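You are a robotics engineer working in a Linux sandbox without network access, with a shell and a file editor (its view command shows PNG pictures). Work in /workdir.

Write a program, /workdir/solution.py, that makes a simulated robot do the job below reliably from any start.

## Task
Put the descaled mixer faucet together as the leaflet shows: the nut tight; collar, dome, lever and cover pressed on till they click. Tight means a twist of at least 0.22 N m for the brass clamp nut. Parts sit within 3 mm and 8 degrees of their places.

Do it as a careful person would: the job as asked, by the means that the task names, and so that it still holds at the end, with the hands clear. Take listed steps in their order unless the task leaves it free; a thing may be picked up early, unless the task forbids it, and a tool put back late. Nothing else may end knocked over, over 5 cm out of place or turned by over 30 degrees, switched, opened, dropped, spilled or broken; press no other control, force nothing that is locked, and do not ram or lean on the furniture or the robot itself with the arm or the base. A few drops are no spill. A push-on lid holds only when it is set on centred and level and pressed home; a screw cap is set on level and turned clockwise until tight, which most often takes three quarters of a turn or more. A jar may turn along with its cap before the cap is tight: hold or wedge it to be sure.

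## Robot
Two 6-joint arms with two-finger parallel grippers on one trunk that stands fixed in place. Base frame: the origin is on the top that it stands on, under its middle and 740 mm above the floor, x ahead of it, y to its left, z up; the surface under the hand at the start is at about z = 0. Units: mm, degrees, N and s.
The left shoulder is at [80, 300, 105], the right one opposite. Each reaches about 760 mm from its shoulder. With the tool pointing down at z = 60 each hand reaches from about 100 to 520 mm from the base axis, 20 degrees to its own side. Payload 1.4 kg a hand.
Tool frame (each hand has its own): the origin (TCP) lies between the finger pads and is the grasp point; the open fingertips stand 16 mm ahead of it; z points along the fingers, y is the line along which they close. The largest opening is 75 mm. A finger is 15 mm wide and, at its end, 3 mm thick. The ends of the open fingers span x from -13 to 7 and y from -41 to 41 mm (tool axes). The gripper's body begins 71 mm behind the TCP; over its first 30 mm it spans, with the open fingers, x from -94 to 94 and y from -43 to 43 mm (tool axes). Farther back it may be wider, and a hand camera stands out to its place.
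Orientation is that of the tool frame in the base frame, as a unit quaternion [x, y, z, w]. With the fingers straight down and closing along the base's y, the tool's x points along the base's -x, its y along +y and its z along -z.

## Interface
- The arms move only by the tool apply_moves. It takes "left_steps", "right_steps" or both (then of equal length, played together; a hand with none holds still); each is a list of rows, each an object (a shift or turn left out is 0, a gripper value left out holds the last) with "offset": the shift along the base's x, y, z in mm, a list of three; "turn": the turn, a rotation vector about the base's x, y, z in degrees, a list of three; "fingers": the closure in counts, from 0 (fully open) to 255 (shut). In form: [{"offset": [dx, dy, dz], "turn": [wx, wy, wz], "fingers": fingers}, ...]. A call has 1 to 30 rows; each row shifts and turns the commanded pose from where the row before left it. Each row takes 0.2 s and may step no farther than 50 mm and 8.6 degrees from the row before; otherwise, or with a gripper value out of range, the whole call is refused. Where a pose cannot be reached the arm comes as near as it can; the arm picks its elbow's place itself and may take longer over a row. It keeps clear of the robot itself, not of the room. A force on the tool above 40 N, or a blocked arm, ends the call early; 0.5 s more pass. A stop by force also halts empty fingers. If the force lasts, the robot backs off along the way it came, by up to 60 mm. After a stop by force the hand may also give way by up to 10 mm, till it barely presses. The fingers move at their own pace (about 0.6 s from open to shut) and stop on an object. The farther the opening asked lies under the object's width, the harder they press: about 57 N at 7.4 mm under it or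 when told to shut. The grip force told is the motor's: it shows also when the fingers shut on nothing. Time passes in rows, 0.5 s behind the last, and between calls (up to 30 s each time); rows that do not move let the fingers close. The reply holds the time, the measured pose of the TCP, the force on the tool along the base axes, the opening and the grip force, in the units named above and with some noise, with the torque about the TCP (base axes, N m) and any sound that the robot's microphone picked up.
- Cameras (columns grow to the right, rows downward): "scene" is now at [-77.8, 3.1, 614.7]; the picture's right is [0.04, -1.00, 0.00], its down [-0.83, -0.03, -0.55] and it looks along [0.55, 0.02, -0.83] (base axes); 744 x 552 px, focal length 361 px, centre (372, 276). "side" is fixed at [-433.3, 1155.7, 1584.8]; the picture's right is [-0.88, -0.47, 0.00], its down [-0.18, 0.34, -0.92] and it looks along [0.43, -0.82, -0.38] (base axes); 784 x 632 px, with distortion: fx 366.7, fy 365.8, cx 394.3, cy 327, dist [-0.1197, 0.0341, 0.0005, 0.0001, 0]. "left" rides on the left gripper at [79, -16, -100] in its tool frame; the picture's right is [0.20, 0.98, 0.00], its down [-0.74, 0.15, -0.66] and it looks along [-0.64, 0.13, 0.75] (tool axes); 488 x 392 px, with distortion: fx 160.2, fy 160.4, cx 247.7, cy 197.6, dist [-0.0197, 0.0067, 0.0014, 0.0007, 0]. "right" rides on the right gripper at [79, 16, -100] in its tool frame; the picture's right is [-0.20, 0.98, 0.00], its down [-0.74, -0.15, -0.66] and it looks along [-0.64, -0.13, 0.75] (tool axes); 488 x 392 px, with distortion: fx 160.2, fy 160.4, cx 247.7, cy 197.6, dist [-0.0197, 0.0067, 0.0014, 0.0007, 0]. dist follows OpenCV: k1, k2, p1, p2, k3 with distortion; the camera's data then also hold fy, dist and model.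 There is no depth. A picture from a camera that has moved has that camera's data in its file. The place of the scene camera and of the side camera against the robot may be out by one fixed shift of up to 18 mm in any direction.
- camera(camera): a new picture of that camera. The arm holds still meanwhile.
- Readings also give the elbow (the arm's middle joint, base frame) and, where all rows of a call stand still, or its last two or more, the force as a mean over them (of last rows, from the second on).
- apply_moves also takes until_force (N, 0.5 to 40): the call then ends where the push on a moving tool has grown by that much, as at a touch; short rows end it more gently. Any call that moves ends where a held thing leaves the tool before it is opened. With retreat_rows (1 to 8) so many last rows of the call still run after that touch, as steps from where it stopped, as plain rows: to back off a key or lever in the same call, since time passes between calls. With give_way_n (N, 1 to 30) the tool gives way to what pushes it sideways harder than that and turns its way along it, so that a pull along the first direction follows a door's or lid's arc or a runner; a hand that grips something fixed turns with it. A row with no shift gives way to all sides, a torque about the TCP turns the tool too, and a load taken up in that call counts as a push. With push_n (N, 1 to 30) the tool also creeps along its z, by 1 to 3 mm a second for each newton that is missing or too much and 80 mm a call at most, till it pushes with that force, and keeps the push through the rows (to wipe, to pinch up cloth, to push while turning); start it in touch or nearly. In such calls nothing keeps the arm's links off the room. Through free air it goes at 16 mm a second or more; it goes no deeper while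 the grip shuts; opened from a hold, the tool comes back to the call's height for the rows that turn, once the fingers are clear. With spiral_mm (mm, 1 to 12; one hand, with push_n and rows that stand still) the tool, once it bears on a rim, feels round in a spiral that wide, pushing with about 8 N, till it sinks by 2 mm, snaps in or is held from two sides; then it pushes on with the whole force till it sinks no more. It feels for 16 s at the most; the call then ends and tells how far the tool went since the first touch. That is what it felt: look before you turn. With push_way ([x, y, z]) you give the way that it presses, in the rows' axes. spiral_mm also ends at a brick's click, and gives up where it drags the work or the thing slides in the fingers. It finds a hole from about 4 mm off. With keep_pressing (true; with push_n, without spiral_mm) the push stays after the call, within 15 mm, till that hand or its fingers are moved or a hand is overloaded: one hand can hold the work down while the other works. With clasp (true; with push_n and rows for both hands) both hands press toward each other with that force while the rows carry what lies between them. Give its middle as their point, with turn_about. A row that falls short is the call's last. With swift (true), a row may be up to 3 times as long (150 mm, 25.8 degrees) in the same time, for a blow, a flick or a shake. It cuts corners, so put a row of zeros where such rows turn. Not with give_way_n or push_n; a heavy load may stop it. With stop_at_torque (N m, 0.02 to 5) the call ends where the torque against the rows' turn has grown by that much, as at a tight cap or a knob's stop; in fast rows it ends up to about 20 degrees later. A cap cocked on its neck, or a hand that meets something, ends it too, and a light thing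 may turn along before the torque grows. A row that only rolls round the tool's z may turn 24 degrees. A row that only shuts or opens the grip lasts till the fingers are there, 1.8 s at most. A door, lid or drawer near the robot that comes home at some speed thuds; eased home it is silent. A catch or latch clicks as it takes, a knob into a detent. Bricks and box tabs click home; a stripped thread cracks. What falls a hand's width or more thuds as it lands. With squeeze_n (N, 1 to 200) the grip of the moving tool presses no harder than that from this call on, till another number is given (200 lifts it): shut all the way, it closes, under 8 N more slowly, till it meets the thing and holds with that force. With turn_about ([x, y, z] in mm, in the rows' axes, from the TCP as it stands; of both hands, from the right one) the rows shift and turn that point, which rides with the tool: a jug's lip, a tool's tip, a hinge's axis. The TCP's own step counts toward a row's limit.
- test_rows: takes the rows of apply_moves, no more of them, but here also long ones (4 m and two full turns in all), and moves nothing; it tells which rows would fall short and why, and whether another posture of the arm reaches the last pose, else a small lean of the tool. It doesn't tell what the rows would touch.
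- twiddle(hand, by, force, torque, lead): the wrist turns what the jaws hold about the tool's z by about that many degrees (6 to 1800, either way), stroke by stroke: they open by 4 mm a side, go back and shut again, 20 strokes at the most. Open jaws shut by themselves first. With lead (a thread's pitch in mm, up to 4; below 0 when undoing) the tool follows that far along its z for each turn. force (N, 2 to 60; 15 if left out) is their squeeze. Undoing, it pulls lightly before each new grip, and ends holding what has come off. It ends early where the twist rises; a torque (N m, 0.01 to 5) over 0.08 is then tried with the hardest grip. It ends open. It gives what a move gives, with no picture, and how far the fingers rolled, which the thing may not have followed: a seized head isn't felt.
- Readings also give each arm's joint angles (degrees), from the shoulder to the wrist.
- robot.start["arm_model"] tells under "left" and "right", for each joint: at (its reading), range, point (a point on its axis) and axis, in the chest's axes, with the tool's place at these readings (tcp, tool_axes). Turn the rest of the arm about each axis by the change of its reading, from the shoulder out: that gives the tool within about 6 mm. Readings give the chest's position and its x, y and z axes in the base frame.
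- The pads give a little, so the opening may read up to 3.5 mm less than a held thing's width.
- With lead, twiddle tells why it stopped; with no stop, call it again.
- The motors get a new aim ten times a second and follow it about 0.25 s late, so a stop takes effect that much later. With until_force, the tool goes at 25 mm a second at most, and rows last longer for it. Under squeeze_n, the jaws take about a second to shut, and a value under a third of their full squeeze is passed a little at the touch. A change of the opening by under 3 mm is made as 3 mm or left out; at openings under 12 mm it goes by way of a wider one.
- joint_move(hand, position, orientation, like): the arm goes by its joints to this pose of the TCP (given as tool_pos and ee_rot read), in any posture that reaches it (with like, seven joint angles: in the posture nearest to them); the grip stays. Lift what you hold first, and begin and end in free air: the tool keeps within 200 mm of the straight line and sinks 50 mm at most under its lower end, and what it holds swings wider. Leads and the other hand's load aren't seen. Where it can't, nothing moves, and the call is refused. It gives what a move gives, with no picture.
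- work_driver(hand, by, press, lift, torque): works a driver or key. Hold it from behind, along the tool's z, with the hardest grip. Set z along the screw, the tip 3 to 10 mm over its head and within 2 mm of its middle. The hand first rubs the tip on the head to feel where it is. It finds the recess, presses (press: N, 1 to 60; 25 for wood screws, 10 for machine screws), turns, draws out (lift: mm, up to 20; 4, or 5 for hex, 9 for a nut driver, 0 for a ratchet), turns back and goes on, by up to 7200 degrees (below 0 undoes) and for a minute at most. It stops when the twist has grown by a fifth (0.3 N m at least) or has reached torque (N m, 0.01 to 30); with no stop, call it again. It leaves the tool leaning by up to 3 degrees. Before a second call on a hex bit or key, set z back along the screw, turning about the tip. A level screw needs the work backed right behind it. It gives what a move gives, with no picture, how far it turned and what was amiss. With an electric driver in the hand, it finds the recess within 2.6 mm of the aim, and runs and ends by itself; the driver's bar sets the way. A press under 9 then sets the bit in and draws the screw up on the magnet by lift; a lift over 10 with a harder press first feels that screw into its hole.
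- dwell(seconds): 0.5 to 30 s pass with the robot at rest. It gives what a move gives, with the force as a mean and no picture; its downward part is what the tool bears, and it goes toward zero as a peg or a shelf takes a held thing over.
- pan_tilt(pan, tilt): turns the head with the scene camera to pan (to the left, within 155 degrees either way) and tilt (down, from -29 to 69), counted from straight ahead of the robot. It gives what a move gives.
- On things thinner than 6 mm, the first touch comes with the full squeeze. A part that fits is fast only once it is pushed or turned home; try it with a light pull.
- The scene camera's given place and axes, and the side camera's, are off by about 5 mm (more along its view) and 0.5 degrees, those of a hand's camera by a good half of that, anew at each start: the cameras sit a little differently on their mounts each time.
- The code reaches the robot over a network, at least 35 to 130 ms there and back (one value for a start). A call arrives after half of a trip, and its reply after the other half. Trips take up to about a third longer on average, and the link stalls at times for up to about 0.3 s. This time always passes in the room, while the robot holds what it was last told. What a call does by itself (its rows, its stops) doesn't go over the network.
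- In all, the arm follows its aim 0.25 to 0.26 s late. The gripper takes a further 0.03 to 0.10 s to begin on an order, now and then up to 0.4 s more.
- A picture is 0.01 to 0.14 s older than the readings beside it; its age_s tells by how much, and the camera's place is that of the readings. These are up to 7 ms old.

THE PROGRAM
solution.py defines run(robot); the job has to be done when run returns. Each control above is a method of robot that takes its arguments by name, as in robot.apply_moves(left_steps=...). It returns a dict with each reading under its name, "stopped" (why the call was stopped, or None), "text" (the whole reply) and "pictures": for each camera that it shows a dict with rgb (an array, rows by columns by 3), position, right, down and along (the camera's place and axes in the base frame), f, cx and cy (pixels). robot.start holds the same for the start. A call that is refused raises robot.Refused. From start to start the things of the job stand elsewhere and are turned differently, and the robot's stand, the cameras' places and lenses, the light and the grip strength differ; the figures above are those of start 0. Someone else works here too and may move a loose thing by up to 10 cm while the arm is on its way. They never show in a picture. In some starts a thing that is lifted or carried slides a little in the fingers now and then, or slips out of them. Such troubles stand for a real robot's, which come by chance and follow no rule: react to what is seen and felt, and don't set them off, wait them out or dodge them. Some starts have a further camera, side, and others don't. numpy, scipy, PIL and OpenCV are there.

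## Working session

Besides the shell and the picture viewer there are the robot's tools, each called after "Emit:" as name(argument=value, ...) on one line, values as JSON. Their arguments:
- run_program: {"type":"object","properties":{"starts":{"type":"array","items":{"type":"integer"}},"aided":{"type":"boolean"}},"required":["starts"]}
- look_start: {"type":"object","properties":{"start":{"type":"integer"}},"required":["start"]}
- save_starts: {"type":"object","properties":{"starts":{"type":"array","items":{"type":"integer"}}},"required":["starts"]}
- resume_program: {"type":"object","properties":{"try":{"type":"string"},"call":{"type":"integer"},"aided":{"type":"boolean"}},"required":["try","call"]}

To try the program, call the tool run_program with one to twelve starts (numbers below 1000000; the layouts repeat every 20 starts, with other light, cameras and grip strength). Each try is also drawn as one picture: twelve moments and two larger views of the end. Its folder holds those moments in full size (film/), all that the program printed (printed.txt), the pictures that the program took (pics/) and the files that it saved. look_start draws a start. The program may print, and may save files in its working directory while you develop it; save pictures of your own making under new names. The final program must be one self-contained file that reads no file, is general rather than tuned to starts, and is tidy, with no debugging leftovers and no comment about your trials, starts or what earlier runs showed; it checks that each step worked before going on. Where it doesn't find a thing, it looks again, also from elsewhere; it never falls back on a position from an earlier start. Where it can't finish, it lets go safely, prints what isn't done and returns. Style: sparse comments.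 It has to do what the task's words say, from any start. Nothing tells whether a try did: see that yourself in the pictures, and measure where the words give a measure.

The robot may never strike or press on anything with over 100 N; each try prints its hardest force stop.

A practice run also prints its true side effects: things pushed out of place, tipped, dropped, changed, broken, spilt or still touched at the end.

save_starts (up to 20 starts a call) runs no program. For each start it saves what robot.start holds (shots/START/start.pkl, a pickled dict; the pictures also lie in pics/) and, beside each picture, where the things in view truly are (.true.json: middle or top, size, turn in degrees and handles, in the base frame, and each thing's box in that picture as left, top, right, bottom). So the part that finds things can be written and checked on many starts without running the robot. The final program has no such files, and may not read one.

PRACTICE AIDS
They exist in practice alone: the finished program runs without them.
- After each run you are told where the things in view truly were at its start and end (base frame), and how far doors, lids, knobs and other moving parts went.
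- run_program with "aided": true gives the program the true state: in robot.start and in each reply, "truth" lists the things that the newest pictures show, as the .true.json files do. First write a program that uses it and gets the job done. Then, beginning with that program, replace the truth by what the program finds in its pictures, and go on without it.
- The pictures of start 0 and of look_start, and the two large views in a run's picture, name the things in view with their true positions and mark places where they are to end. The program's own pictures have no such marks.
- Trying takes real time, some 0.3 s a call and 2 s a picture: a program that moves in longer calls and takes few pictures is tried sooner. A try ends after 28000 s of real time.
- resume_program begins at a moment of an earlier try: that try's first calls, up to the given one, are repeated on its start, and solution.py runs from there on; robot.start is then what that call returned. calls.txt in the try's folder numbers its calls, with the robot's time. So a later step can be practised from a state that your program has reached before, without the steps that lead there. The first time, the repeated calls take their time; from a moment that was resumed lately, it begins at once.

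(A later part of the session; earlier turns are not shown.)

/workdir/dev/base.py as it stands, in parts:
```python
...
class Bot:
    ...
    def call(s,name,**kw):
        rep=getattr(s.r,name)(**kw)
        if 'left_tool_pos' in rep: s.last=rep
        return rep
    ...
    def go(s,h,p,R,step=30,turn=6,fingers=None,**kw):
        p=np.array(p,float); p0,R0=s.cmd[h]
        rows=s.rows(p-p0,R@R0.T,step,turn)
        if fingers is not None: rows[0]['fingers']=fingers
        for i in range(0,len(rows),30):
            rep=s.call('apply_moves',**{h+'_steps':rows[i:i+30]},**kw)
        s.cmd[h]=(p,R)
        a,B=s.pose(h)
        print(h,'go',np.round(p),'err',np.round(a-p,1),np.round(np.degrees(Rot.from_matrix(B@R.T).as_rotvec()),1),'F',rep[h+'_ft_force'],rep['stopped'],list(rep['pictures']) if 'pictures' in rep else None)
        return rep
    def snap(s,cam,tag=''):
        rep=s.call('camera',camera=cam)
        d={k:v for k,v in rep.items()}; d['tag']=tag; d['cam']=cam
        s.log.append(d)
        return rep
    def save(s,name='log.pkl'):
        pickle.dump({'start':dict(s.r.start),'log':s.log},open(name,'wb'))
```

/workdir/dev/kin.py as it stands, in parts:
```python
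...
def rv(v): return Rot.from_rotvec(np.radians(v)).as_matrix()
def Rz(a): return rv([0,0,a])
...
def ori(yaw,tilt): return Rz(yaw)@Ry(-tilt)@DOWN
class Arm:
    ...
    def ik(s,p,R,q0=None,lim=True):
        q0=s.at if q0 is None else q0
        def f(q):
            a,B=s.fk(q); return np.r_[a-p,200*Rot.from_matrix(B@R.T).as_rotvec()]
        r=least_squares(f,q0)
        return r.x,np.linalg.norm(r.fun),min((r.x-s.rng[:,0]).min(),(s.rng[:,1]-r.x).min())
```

View /tmp/a.png

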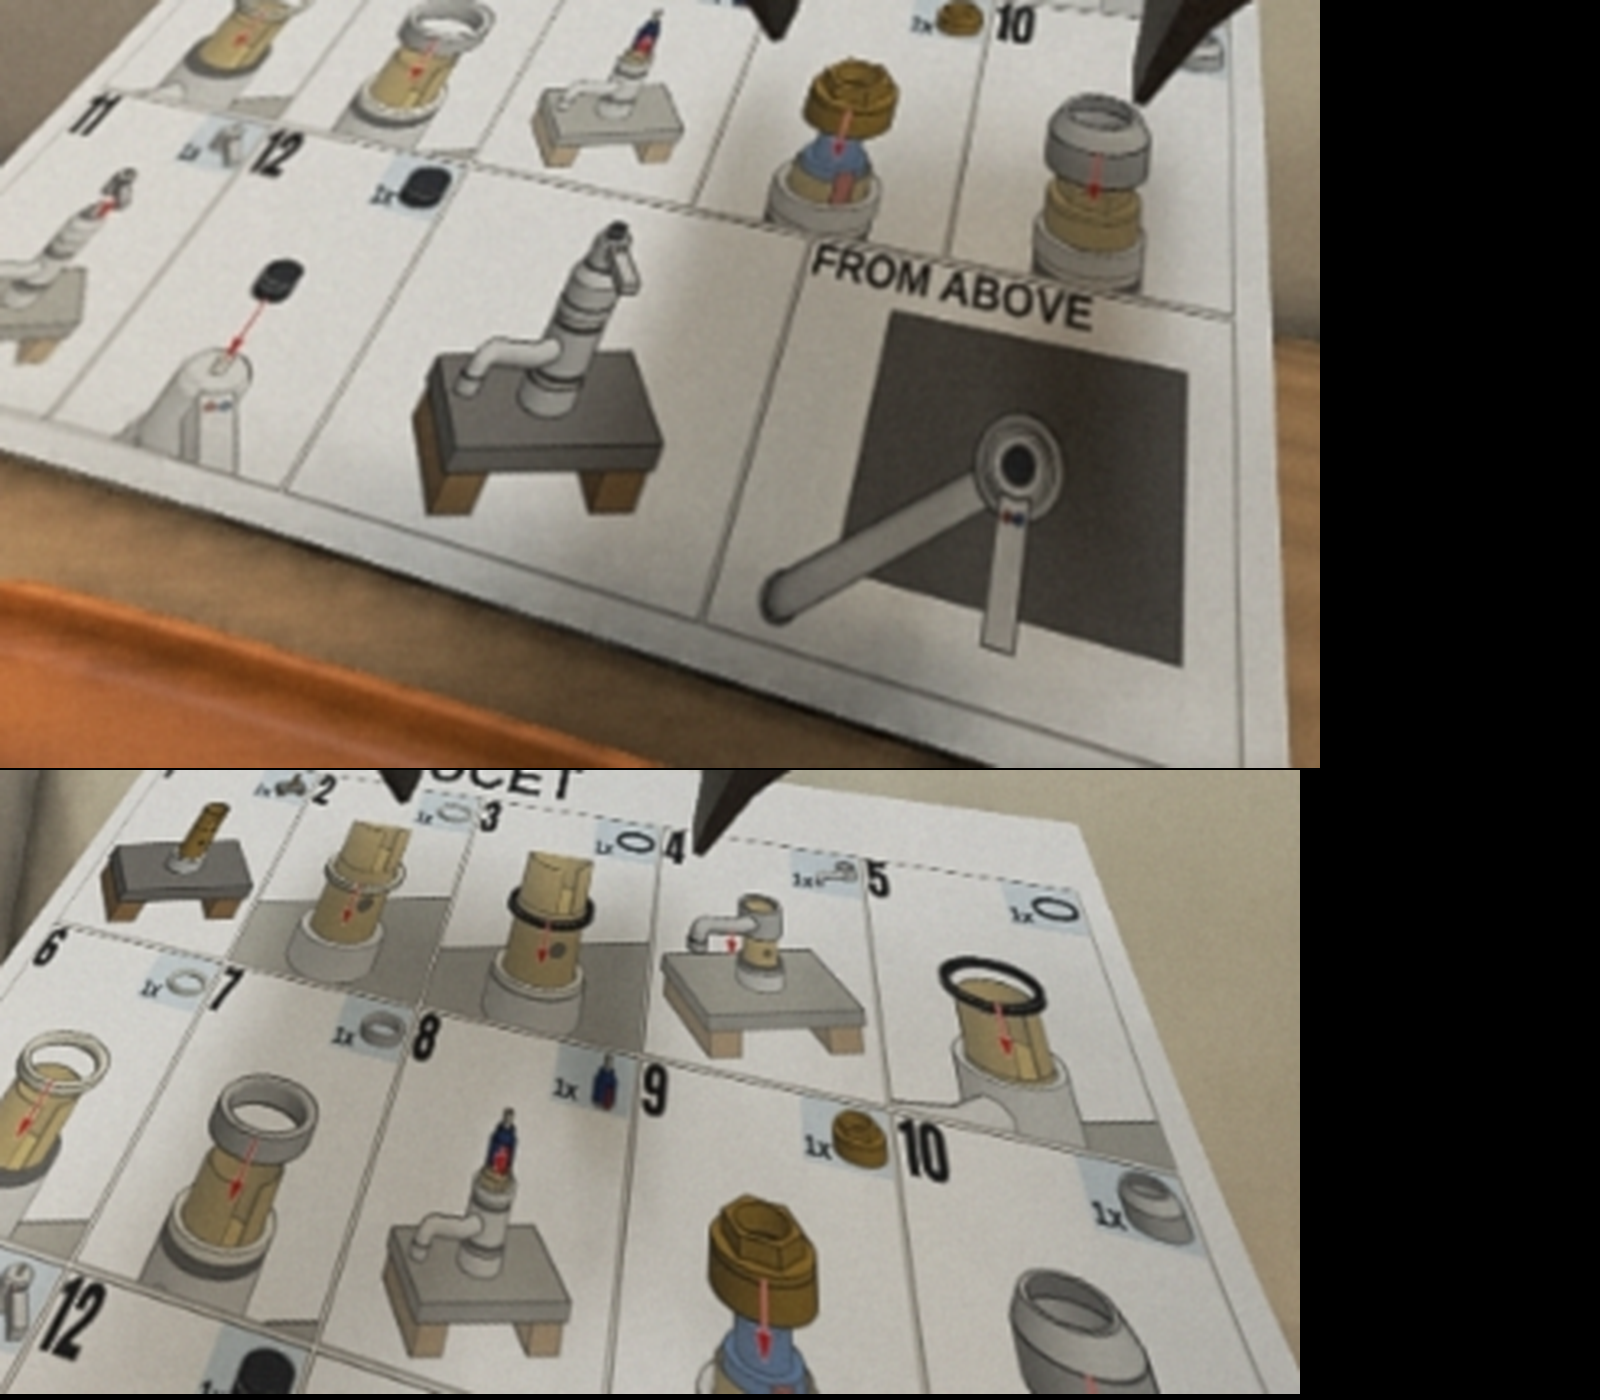

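View /workdir/runs/003_start4/film.png

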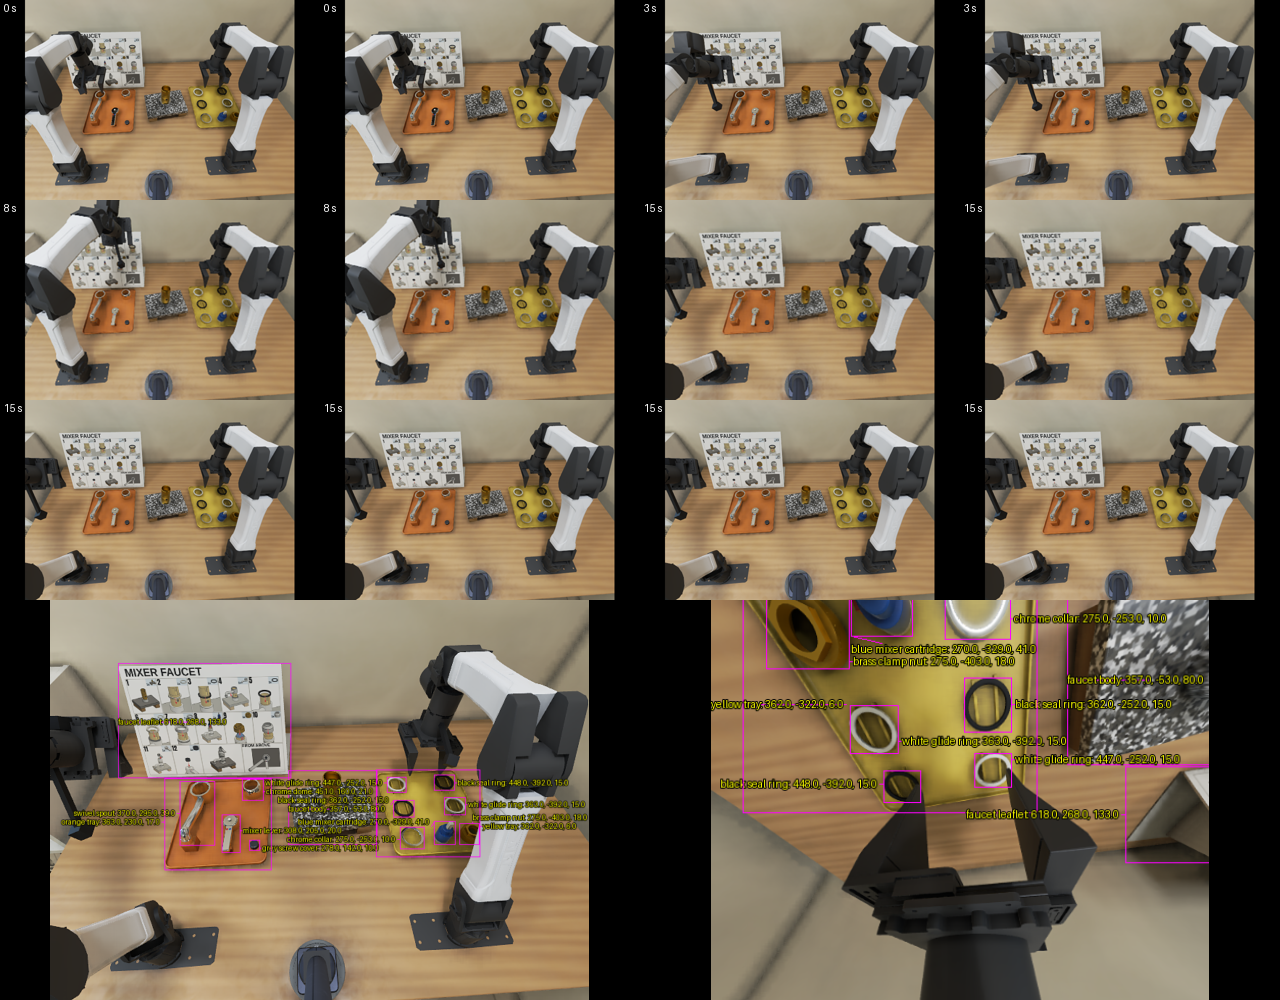

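```bash
cd /workdir/dev && cat > ex2.py <<'EOF'
CAM={'left':np.array([79,-16,-100.]),'right':np.array([79,16,-100.])}
def run(robot):
    b=Bot(robot)
    T={t['name']:np.array(t['centre']) for t in robot.start['truth']}
    A={h:Arm(robot.start,h) for h in CAM}
    B=T['faucet body']
    def view(h,target,dist,elev,yaw,tilt,tag,via=True):
        d=Rz(yaw)@np.array([np.cos(np.radians(elev)),0,-np.sin(np.radians(elev))])
        R=ori(yaw,tilt); p=np.array(target)-dist*d-R@CAM[h]
        q,e,m=A[h].ik(p,R)
        if e>1 or m<1: print('skip',tag,p,q,m); return
        b.go(h,p,R); b.call('dwell',seconds=.5); b.snap(h,tag)
    b.go('right',[380,-290,200],ori(0,45))
    b.go('left',[380,290,200],ori(0,45))
    for n in ['blue mixer cartridge','brass clamp nut','chrome collar']:
        c=T[n]
        view('right',c,110,30,0,55,n)
        view('right',c,130,55,0,25,n)
        view('right',c,110,35,-35,50,n)
    b.go('right',[380,-300,200],ori(0,45))
    view('right',T['black seal ring'],100,35,0,50,'ring')
    view('right',T['white glide ring'],100,35,0,50,'ring')
    b.go('right',[330,-300,230],ori(0,45))
    top=B*[1,1,0]+[0,0,159]
    b.go('right',[300,-200,230],ori(45,45))
    view('right',top-[0,0,30],170,10,45,45,'body')
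    view('right',top,150,25,45,45,'body')
    view('right',top,100,45,45,45,'body')
    view('right',top,100,65,45,35,'body')
    view('right',top,100,45,10,45,'body')
    b.go('right',[300,-100,230],ori(10,45))
    view('right',top-[0,0,30],175,10,10,50,'body')
    b.go('right',[300,-300,230],ori(0,45))
    for n in ['mixer lever','grey screw cover','chrome dome']:
        c=T[n]
        view('left',c,100,35,0,55,n)
        view('left',c,130,60,0,20,n)
        view('left',c,110,30,50,55,n)
    b.go('left',[380,290,200],ori(0,45))
    c=T['swivel spout']
    view('left',c,170,60,0,20,'spout')
    view('left',c,150,30,60,50,'spout')
    view('left',c,150,30,-50,50,'spout')
    view('left',c+[70,0,0],110,40,0,45,'spout')
    b.go('left',[300,200,230],ori(-45,45))
    view('left',top-[0,0,30],170,10,-45,45,'body')
    view('left',top,100,45,-45,45,'body')
    view('left',top,100,65,-45,35,'body')
    b.save()
EOF
cat kin.py base.py ex2.py > ../solution.py
cat > show.py <<'EOF'
import pickle,sys,numpy as np,cv2
def load(run): return pickle.load(open(f'/workdir/runs/{run}/log.pkl','rb'))
def sheet(ims,cols,scale=1,path='/tmp/a.png'):
    ims=[cv2.resize(np.ascontiguousarray(i),None,fx=scale,fy=scale,interpolation=cv2.INTER_CUBIC) for i in ims]
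    h=max(i.shape[0] for i in ims);w=max(i.shape[1] for i in ims)
    out=np.zeros((h*((len(ims)+cols-1)//cols),w*cols,3),np.uint8)
    for k,i in enumerate(ims): out[k//cols*h:k//cols*h+i.shape[0],k%cols*w:k%cols*w+i.shape[1]]=i
    cv2.imwrite(path,out[:,:,::-1])
def rgb(l): return l['pictures'][l['cam']]['rgb']
def label(im,t):
    im=np.ascontiguousarray(im).copy(); cv2.putText(im,str(t),(3,14),0,.45,(255,0,0),1); return im
EOF
```

```text
(no output)
```

Emit:
run_program(starts=[0], aided=true)

```text
start 0: the program ran to its end; ended at 125 s after 108 calls; force stops 0; side effects: none; picture: runs/004_start0/film.png
truly, at the start (base frame, mm): faucet body middle [335.0, 11.0, 80.0], turned -115.0 degrees; white glide ring middle [446.0, -201.0, 15.0], turned -92.0 degrees; black seal ring middle [440.0, -341.0, 15.0], turned -92.0 degrees; swivel spout middle [370.0, 345.0, 39.0], turned -90.0 degrees; black seal ring middle [361.0, -197.0, 15.0], turned -92.0 degrees; white glide ring middle [355.0, -337.0, 15.0], turned -92.0 degrees; blue mixer cartridge middle [266.0, -269.0, 41.0], turned -2.0 degrees; chrome collar middle [274.0, -193.0, 10.0], turned -92.0 degrees; brass clamp nut middle [267.0, -343.0, 18.0], turned -92.0 degrees; chrome dome middle [451.0, 210.0, 21.0], turned -90.0 degrees; mixer lever middle [308.0, 255.0, 20.0], turned -90.0 degrees; grey screw cover middle [278.0, 192.0, 10.0], turned -90.0 degrees; orange tray middle [363.0, 280.0, 17.0], turned -90.0 degrees; yellow tray middle [358.0, -267.0, 6.0], turned -92.0 degrees; faucet leaflet middle [623.0, 303.0, 133.0], turned -92.0 degrees
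truly, at the end (base frame, mm): faucet body middle [335.0, 11.0, 80.0], turned -115.0 degrees; white glide ring middle [446.0, -201.0, 15.0], turned -92.0 degrees; black seal ring middle [440.0, -341.0, 15.0], turned -92.0 degrees; swivel spout middle [370.0, 345.0, 39.0], turned -90.0 degrees; black seal ring middle [361.0, -197.0, 15.0], turned -92.0 degrees; white glide ring middle [355.0, -337.0, 15.0], turned -92.0 degrees; blue mixer cartridge middle [264.0, -311.0, 37.0], turned -4.0 degrees; chrome collar middle [274.0, -193.0, 10.0], turned -92.0 degrees; brass clamp nut middle [267.0, -344.0, 18.0], turned -92.0 degrees; chrome dome middle [451.0, 210.0, 21.0], turned -90.0 degrees; mixer lever middle [308.0, 255.0, 20.0], turned -90.0 degrees; grey screw cover middle [278.0, 192.0, 10.0], turned -90.0 degrees; yellow tray middle [358.0, -267.0, 6.0], turned -92.0 degrees; orange tray middle [363.0, 280.0, 17.0], turned -90.0 degrees; faucet leaflet middle [623.0, 303.0, 133.0], turned -92.0 degrees
 -1.2  1.2] F [-0.4, -2.9, -4.6] None []
right go [ 300. -200.  230.] err [ 2.4 -4.4 -3.2] [-0.1  0.3 -2.4] F [-3.1, -0.4, -6.6] None []
right go [317. -29. 144.] err [-5.2 -5.2  4.9] [-0.6  0.8  1.5] F [0.9, -3.2, 2.1] None []
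right go [340.  -7. 208.] err [3.2 1.8 8.6] [ 1.8 -1.6  0.8] F [-3.1, -6.0, -4.8] None []
right go [386.  39. 215.] err [ 0.5 -1.   4.9] [ 1.  -0.9  0.7] F [-5.8, -6.5, -6.7] None []
right go [403.  56. 213.] err [ 7.9  6.3 12. ] [ 3.  -2.7  0.9] F [-6.1, -7.2, -7.4] None []
right go [393.   5. 215.] err [ 2.3  0.9 -7.2] [-1.6  1.9  1.2] F [8.8, 8.9, 5.9] None []
right go [ 300. -100.  230.] err [6.  6.5 7.7] [ 1.2 -0.7  0.8] F [3.4, 2.3, 5.2] None []
right go [294. -13. 156.] err [-0.6 -3.1  8.2] [0.  0.8 0.9] F [2.9, -0.5, 3.5] None []
right go [ 300. -300.  230.] err [ 3.  -1.2 -5.3] [ 0.2  0.2 -1.7] F [0.5, 2.2, -5.8] None []
left go [353. 271.  85.] err [-10.6  -0.1 -10.8] [ 0.9  4.6 -1.2] F [5.9, 1.6, 0.8] None []
left go [351. 271.  66.] err [ 5.2  0.5 -0. ] [ 1.  -2.4 -0.6] F [-6.1, -0.7, -2.8] None []
left go [316. 290.  82.] err [ 6.5 -5.1  2.7] [-1.6 -0.3 -1.6] F [0.5, 4.0, 1.8] None []
left go [323. 208.  75.] err [-1.2  4.9 -1.4] [0.5 0.8 2.5] F [3.5, -3.4, 2.3] None []
left go [321. 208.  56.] err [ 5.1 -0.6 -0.4] [ 0.5 -2.5  0.6] F [-6.2, 0.3, -2.8] None []
left go [286. 227.  72.] err [-1.7 -1.3 -6.2] [-0.8  1.5 -1.2] F [-0.2, 6.9, -1.4] None []
left go [496. 226.  86.] err [-10.8   3.4  -4.9] [0.3 1.4 2.4] F [-6.2, 0.4, -0.4] None []
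left go [494. 226.  67.] err [ 8.6 -2.4  5.9] [ 1.  -3.4 -0.9] F [-8.4, 1.0, -2.8] None []
left go [459. 245.  83.] err [ 7.7 -4.7 -1.6] [-1.1  0.5 -1.4] F [4.5, -1.2, -0.3] None []
left go [380. 290. 200.] err [ 5.1  1.8 -5.8] [ 0.4 -0.8  2.6] F [0.1, -1.7, -3.9] None []
left go [393. 361. 119.] err [ 2.  -0.6 -1.2] [ 0.9 -1.3  1.1] F [-6.7, -2.9, -5.0] None []
left go [355. 351. 110.] err [ 9.9 -2.5  4.9] [-0.9 -0.8 -1.8] F [3.0, 1.0, 2.5] None []
left go [381. 357. 110.] err [ 4.   0.3 -1.7] [ 1.1 -0.4  1.6] F [-2.9, -5.7, -3.2] None []
left go [482. 361.  95.] err [-10.2  -4.   -3.9] [-0.4  1.4 -2.3] F [-7.5, 0.5, -2.0] None []
left go [300. 200. 230.] err [10.4  2.1 -5.4] [ 0.2 -0.3  1.7] F [0.5, 0.3, -4.2] None []
left go [317.  51. 144.] err [-1.4  4.1  3.8] [ 0.4  0.7 -1.5] F [0.9, 0.5, 3.2] None []
left go [386. -17. 215.] err [ 5.4 -2.   7.9] [-2.  -2.  -0.7] F [-4.0, 6.8, -5.8] None []
left go [403. -34. 213.] err [10.4 -6.5  9.9] [-2.8 -2.6 -0.6] F [-6.1, 7.9, -7.0] None []
```

```bash
cd /workdir/dev; python3 -c "
from show import *
d=load('004_start0')
ims=[label(rgb(l)[::-1,::-1][150:],str(i)+l['tag']) for i,l in enumerate(d['log'])]
sheet(ims[:18],3,1,'/tmp/a.png'); sheet(ims[18:],3,1,'/tmp/b.png')
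"
```

```text
(no output)
```

View /tmp/a.png

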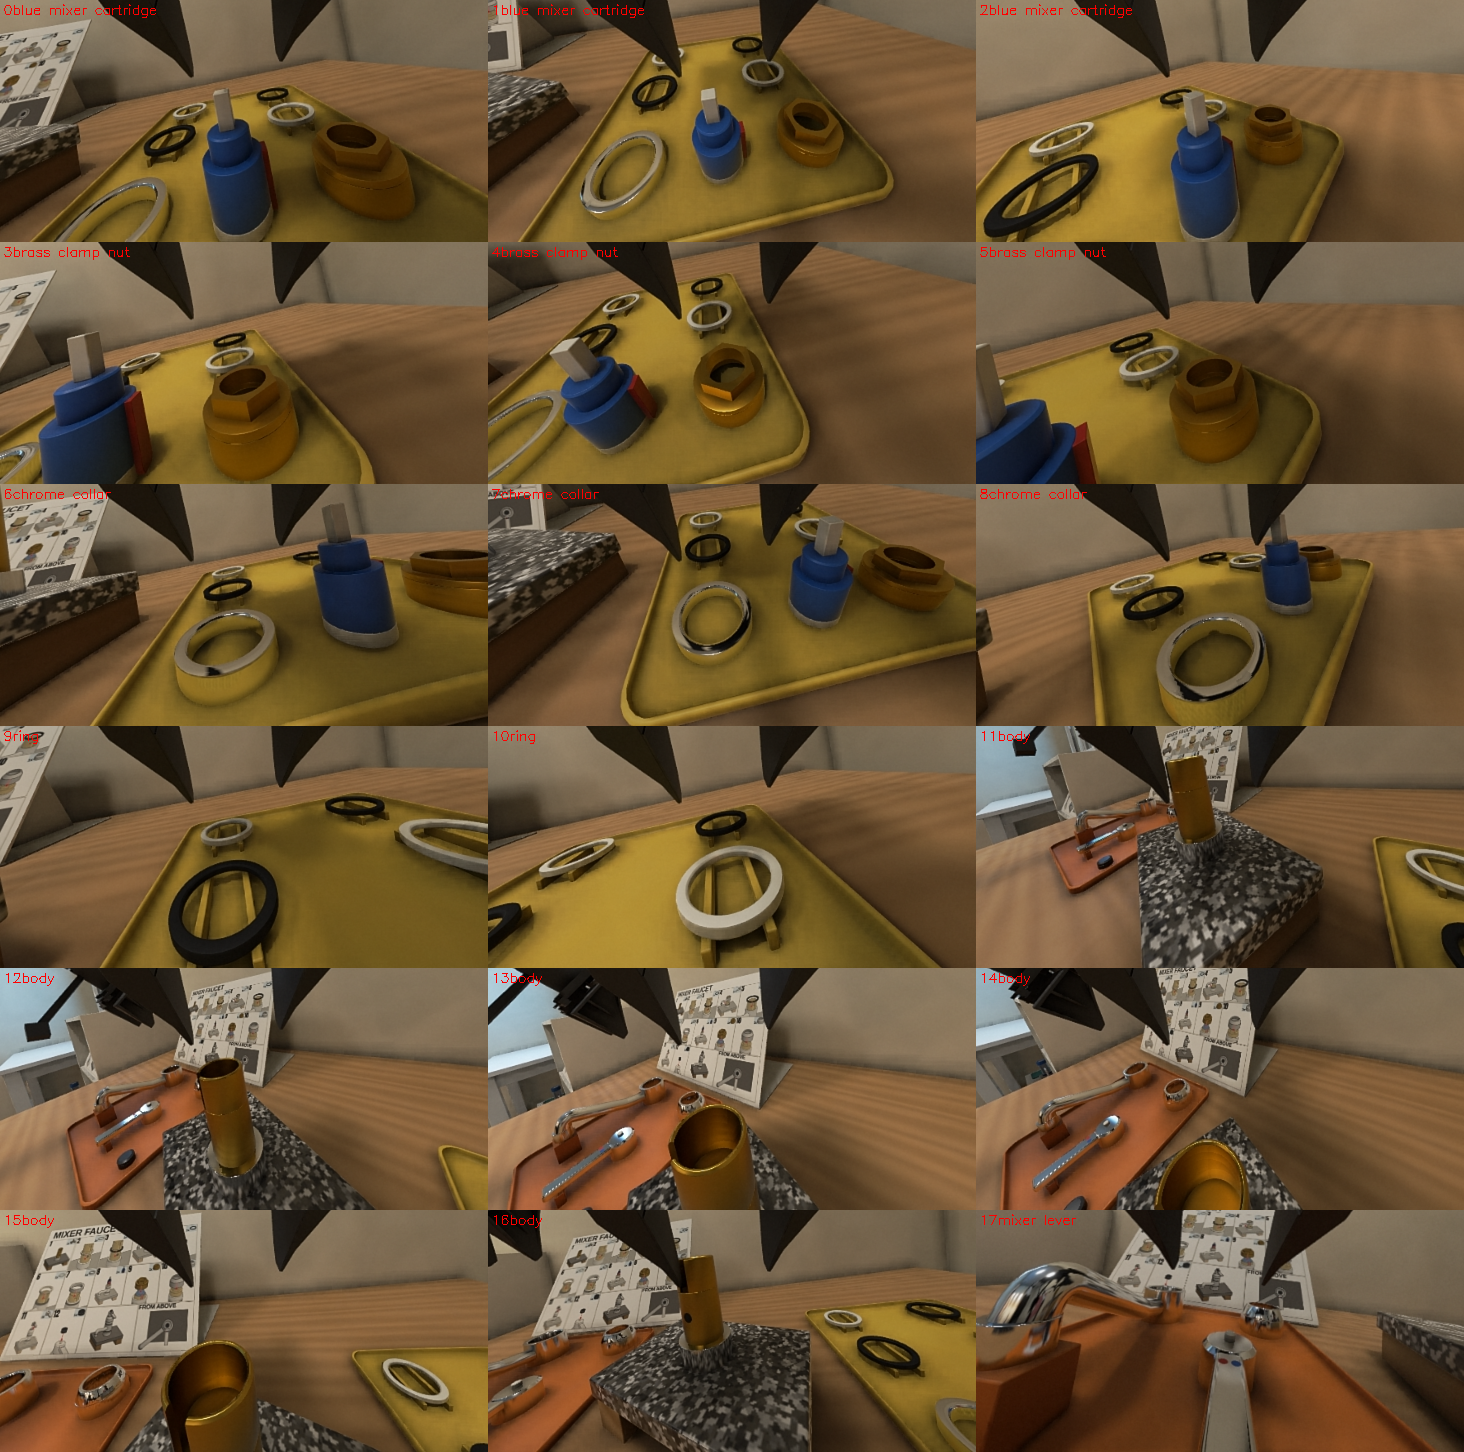

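View /tmp/b.png

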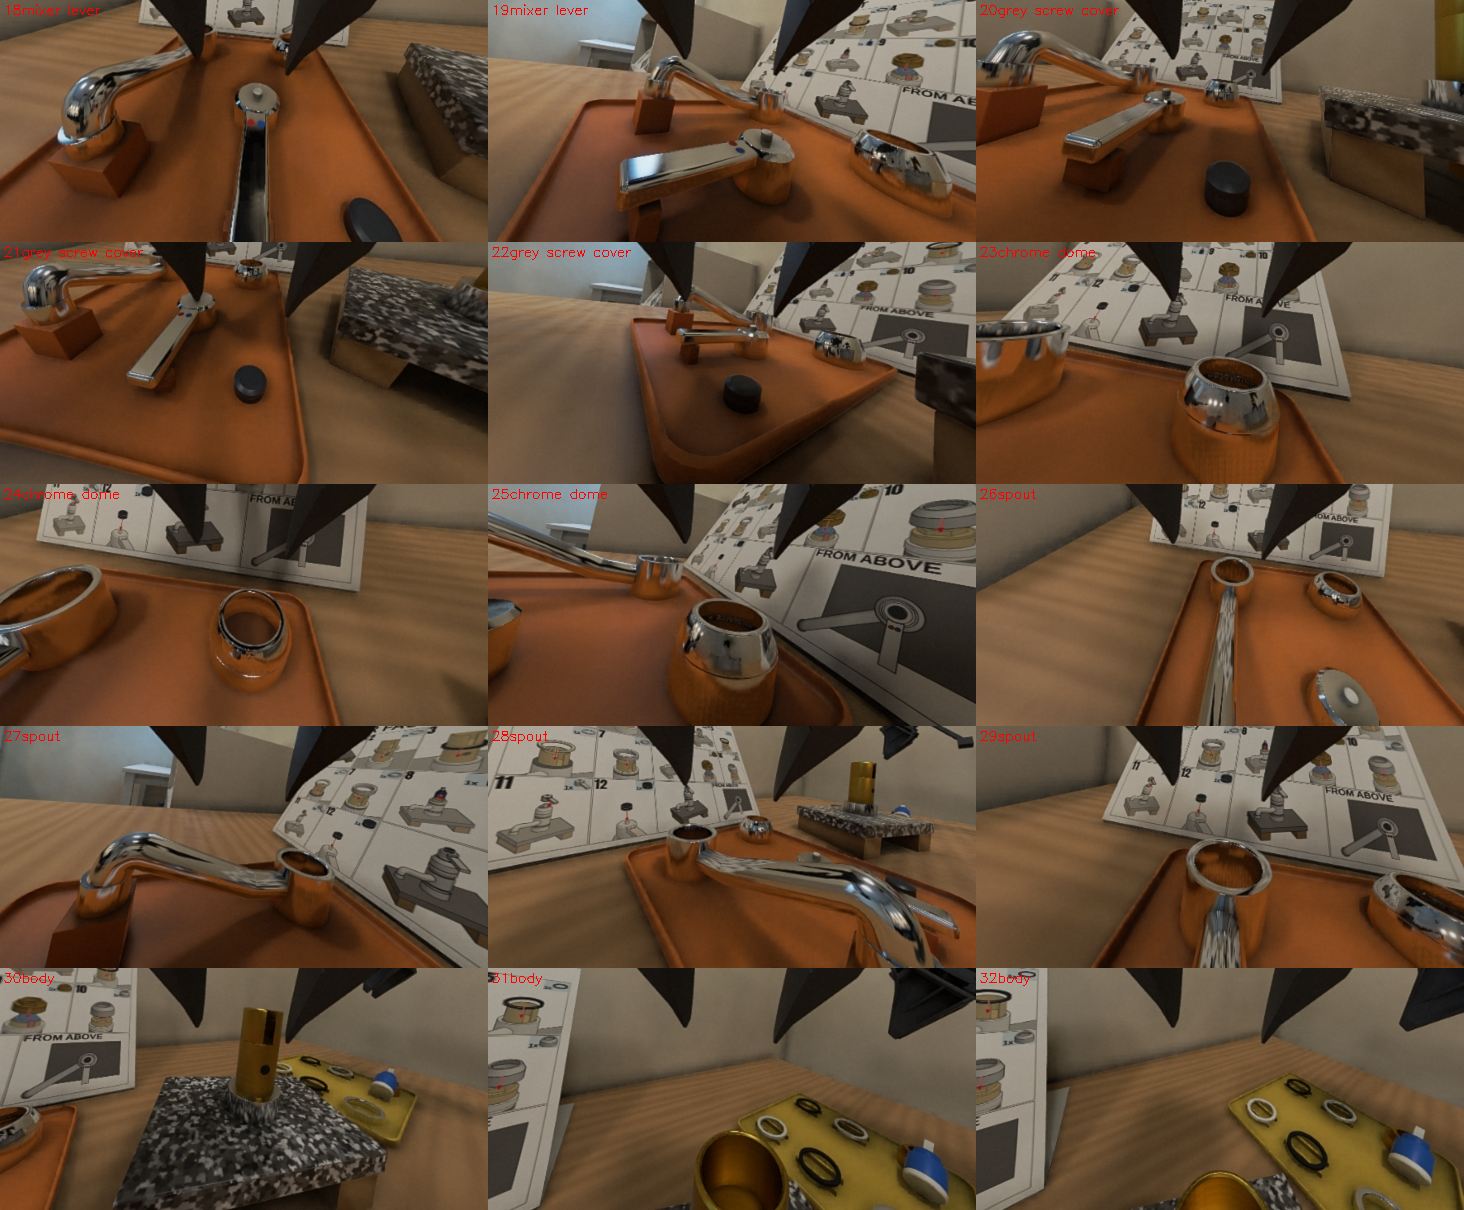

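```bash
cd /workdir/dev; python3 -c "
from show import *
d=load('004_start0')
I=[rgb(l)[::-1,::-1][150:] for l in d['log']]
sheet([I[30][30:170,200:320],I[12][85:225,170:290],I[11][20:160,150:270],I[15][102:242,150:270],I[0][80:220,180:300],I[3][80:220,40:160],I[3][100:240,190:310],I[19][102:242,210:330]],4,3.3)
"
```

```text
(no output)
```

View /tmp/a.png

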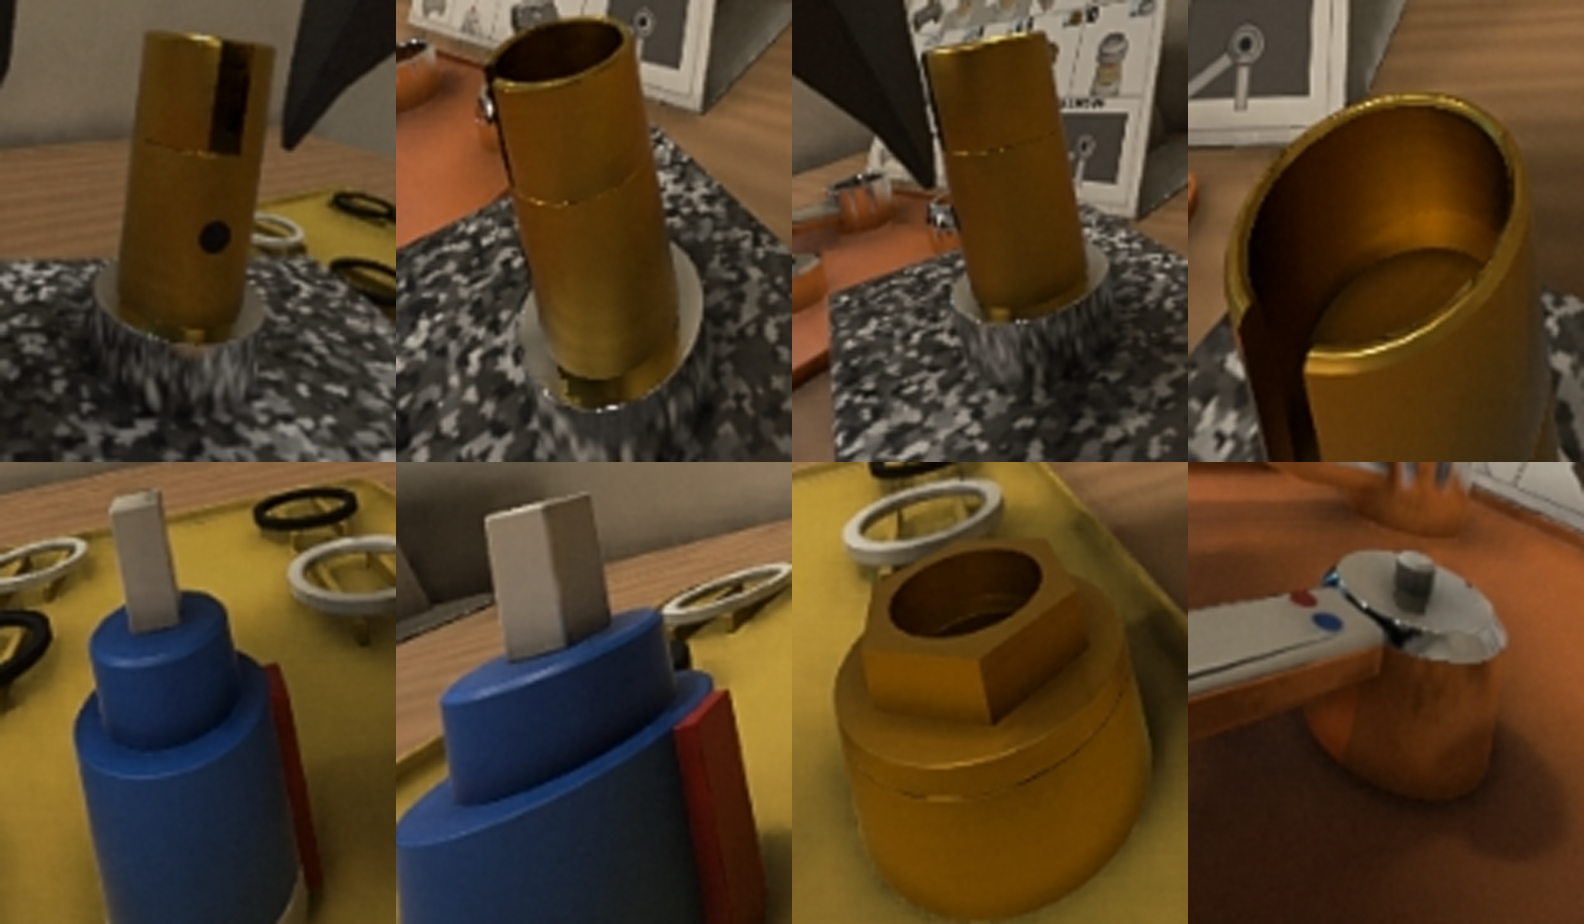

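```bash
cd /workdir/dev && cat > ex3.py <<'EOF'
CAM={'left':np.array([79,-16,-100.]),'right':np.array([79,16,-100.])}
def run(robot):
    b=Bot(robot)
    b.go('right',[380,-290,230],ori(0,45))
    b.go('left',[380,290,230],ori(0,45))
    b.go('right',[330,-70,260],ori(10,40))
    b.go('left',[310,20,330],ori(-80,70))
    for f in [0,80,180,255]:
        b.call('apply_moves',right_steps=[{'fingers':f}]); print(f,b.last['right_opening'],b.last['right_grasp_force'])
        b.snap('left','hand'); b.snap('right','own')
    b.call('apply_moves',right_steps=[{'fingers':0}])
    b.go('left',[260,60,330],ori(-80,70)); b.snap('left','hand'); b.snap('scene')
    b.go('left',[330,290,250],ori(0,45))
    p=np.array([340,-20,200.]);R=ori(45,30)
    b.go('right',p,R)
    tr=[]
    def rec(r): tr.append((b.cmd['right'],{k:v for k,v in r.items() if k not in('truth','pictures')}))
    rec(b.last)
    for k in range(3): rec(b.call('dwell',seconds=1))
    for ax in range(3):
        for sgn in [1]*7+[-1]*14+[1]*7:
            p=p+np.eye(3)[ax]*2*sgn
            rec(b.go('right',p,R))
    rng=np.random.default_rng(0)
    for k in range(40):
        rec(b.go('right',p+rng.normal(size=3)*8+[0,0,10],rv(rng.normal(size=3)*2)@R))
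    pickle.dump(tr,open('tr.pkl','wb'))
    b.save()
EOF
cat kin.py base.py ex3.py > ../solution.py
```

```text
(no output)
```

Emit:
run_program(starts=[12])

```text
start 12: the program ran to its end; ended at 125 s after 149 calls; force stops 0; side effects: none; picture: runs/005_start12/film.png
truly, at the start (base frame, mm): faucet body middle [354.0, -3.0, 80.0], turned -81.0 degrees; white glide ring middle [414.0, -192.0, 15.0], turned -89.0 degrees; black seal ring middle [417.0, -332.0, 15.0], turned -89.0 degrees; swivel spout middle [320.0, 345.0, 39.0], turned -90.0 degrees; black seal ring middle [329.0, -194.0, 15.0], turned -89.0 degrees; white glide ring middle [332.0, -334.0, 15.0], turned -89.0 degrees; blue mixer cartridge middle [239.0, -272.0, 41.0], turned 1.0 degrees; chrome collar middle [242.0, -195.0, 10.0], turned -89.0 degrees; brass clamp nut middle [245.0, -345.0, 18.0], turned -89.0 degrees; chrome dome middle [401.0, 210.0, 21.0], turned -90.0 degrees; mixer lever middle [258.0, 255.0, 20.0], turned -90.0 degrees; grey screw cover middle [228.0, 192.0, 10.0], turned -90.0 degrees; yellow tray middle [331.0, -264.0, 6.0], turned -89.0 degrees; orange tray middle [313.0, 280.0, 17.0], turned -90.0 degrees; faucet leaflet middle [562.0, 312.0, 133.0], turned -90.0 degrees
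truly, at the end (base frame, mm): faucet body middle [354.0, -3.0, 80.0], turned -81.0 degrees; white glide ring middle [414.0, -192.0, 15.0], turned -89.0 degrees; black seal ring middle [417.0, -332.0, 15.0], turned -89.0 degrees; swivel spout middle [320.0, 345.0, 39.0], turned -90.0 degrees; black seal ring middle [329.0, -194.0, 15.0], turned -89.0 degrees; white glide ring middle [332.0, -334.0, 15.0], turned -89.0 degrees; blue mixer cartridge middle [239.0, -272.0, 41.0], turned 1.0 degrees; chrome collar middle [242.0, -195.0, 10.0], turned -89.0 degrees; brass clamp nut middle [245.0, -345.0, 18.0], turned -89.0 degrees; chrome dome middle [401.0, 210.0, 21.0], turned -90.0 degrees; mixer lever middle [258.0, 255.0, 20.0], turned -90.0 degrees; grey screw cover middle [228.0, 192.0, 10.0], turned -90.0 degrees; orange tray middle [313.0, 280.0, 17.0], turned -90.0 degrees; faucet leaflet middle [562.0, 312.0, 133.0], turned -90.0 degrees; yellow tray middle [331.0, -264.0, 6.0], turned -89.0 degrees
-0.4] F [5.1, 7.5, 5.7] None []
right go [340.  -4. 212.] err [-1.3 -3.6 -3.3] [-1.   1.3  1.7] F [5.4, 4.5, 6.0] None []
right go [330. -15. 215.] err [-1.   0.5 -4.2] [-1.6  0.6 -0.7] F [4.6, 7.7, 6.3] None []
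right go [338.  -7. 207.] err [-1.5  2.3  2.2] [ 1.6 -0.3  0.7] F [-4.9, -5.4, -6.4] None []
right go [341. -25. 199.] err [1.1 7.4 2.7] [ 1.6 -0.3 -0.1] F [3.0, 4.1, 2.9] None []
right go [339. -29. 217.] err [  2.4   6.4 -13.2] [0.  1.5 0.3] F [2.0, 3.5, -0.3] None []
right go [322. -17. 205.] err [ 2.4 -2.3 -7.1] [-1.9  1.2  0.4] F [7.1, 5.8, 5.8] None []
right go [346. -26. 221.] err [ 3.7 -0.8  8.8] [ 1.4 -2.6 -1.8] F [-5.6, -4.7, -4.9] None []
right go [346. -13. 211.] err [-2.4 -1.7  0.7] [ 1.2 -0.   1.6] F [-6.1, -7.3, -7.7] None []
right go [329. -18. 205.] err [  0.2  -2.4 -11.3] [-1.9  2.8  0.2] F [7.6, 6.0, 4.7] None []
right go [343.  -9. 210.] err [ 0.9 -3.1  3.5] [ 0.2 -1.7 -1.2] F [-6.7, -5.1, -5.4] None []
right go [321. -10. 213.] err [ 3.1  4.1 -7.6] [-0.2  1.3  1.5] F [6.5, 5.6, 5.2] None []
right go [343. -23. 195.] err [-4.6  2.4 -7.4] [-0.9  2.6 -0.4] F [5.2, 6.9, 5.5] None []
right go [338. -19. 203.] err [ 3.3  0.2 -4. ] [ 0.7 -0.1  1.4] F [-2.6, -4.0, -4.0] None []
right go [342. -21. 201.] err [1.3 1.  3. ] [ 2.3 -0.2 -1.1] F [-6.0, -7.1, -6.1] None []
right go [336. -22. 225.] err [  4.4  -0.5 -18.6] [-2.1  1.4  0.5] F [1.2, 0.0, -4.1] None []
right go [353. -13. 219.] err [-0.3  0.3  6.7] [ 0.7 -1.8 -1.3] F [-6.8, -4.4, -6.3] None []
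right go [345. -21. 198.] err [-4.2 -4.  -8.3] [-1.6  3.1  0.2] F [5.9, 4.1, 4.4] None []
right go [338. -28. 215.] err [4.9 2.9 5.1] [ 2.2 -1.8 -0.9] F [-3.3, -2.8, -4.5] None []
right go [336.  -9. 213.] err [-8.4 -6.  -1.7] [-0.3  1.6  2. ] F [-3.9, -5.5, -5.8] None []
right go [349. -20. 208.] err [ 0.7 -4.2 -4.2] [-2.1  0.8 -1.6] F [5.2, 4.9, 4.8] None []
right go [336. -15. 205.] err [ 2.4  2.3 -0.9] [ 1.5  0.4 -0.5] F [0.5, -1.6, -1.1] None []
right go [346. -24. 211.] err [0.9 1.8 6. ] [ 1.6 -1.9 -1.1] F [-6.8, -5.4, -7.3] None []
right go [341.  -2. 204.] err [  1.1 -11.1  10.9] [-0.9 -1.3  0. ] F [0.2, -2.3, 2.5] None []
right go [340. -24. 203.] err [ 0.4 -3.3 -5.6] [-2.8  0.5  0.7] F [5.0, 5.7, 5.7] None []
right go [335. -15. 206.] err [ 5.9 -3.8  5.4] [ 1.5 -1.8 -1.9] F [-5.0, -6.7, -5.5] None []
right go [336. -28. 204.] err [-0.5 -0.8  2.7] [ 1.7 -0.2 -1.2] F [-6.6, -6.9, -6.4] None []
right go [330. -29. 196.] err [-4.5 -3.2 -8.2] [-1.5  2.7  1.6] F [5.4, 4.6, 4.8] None []
```

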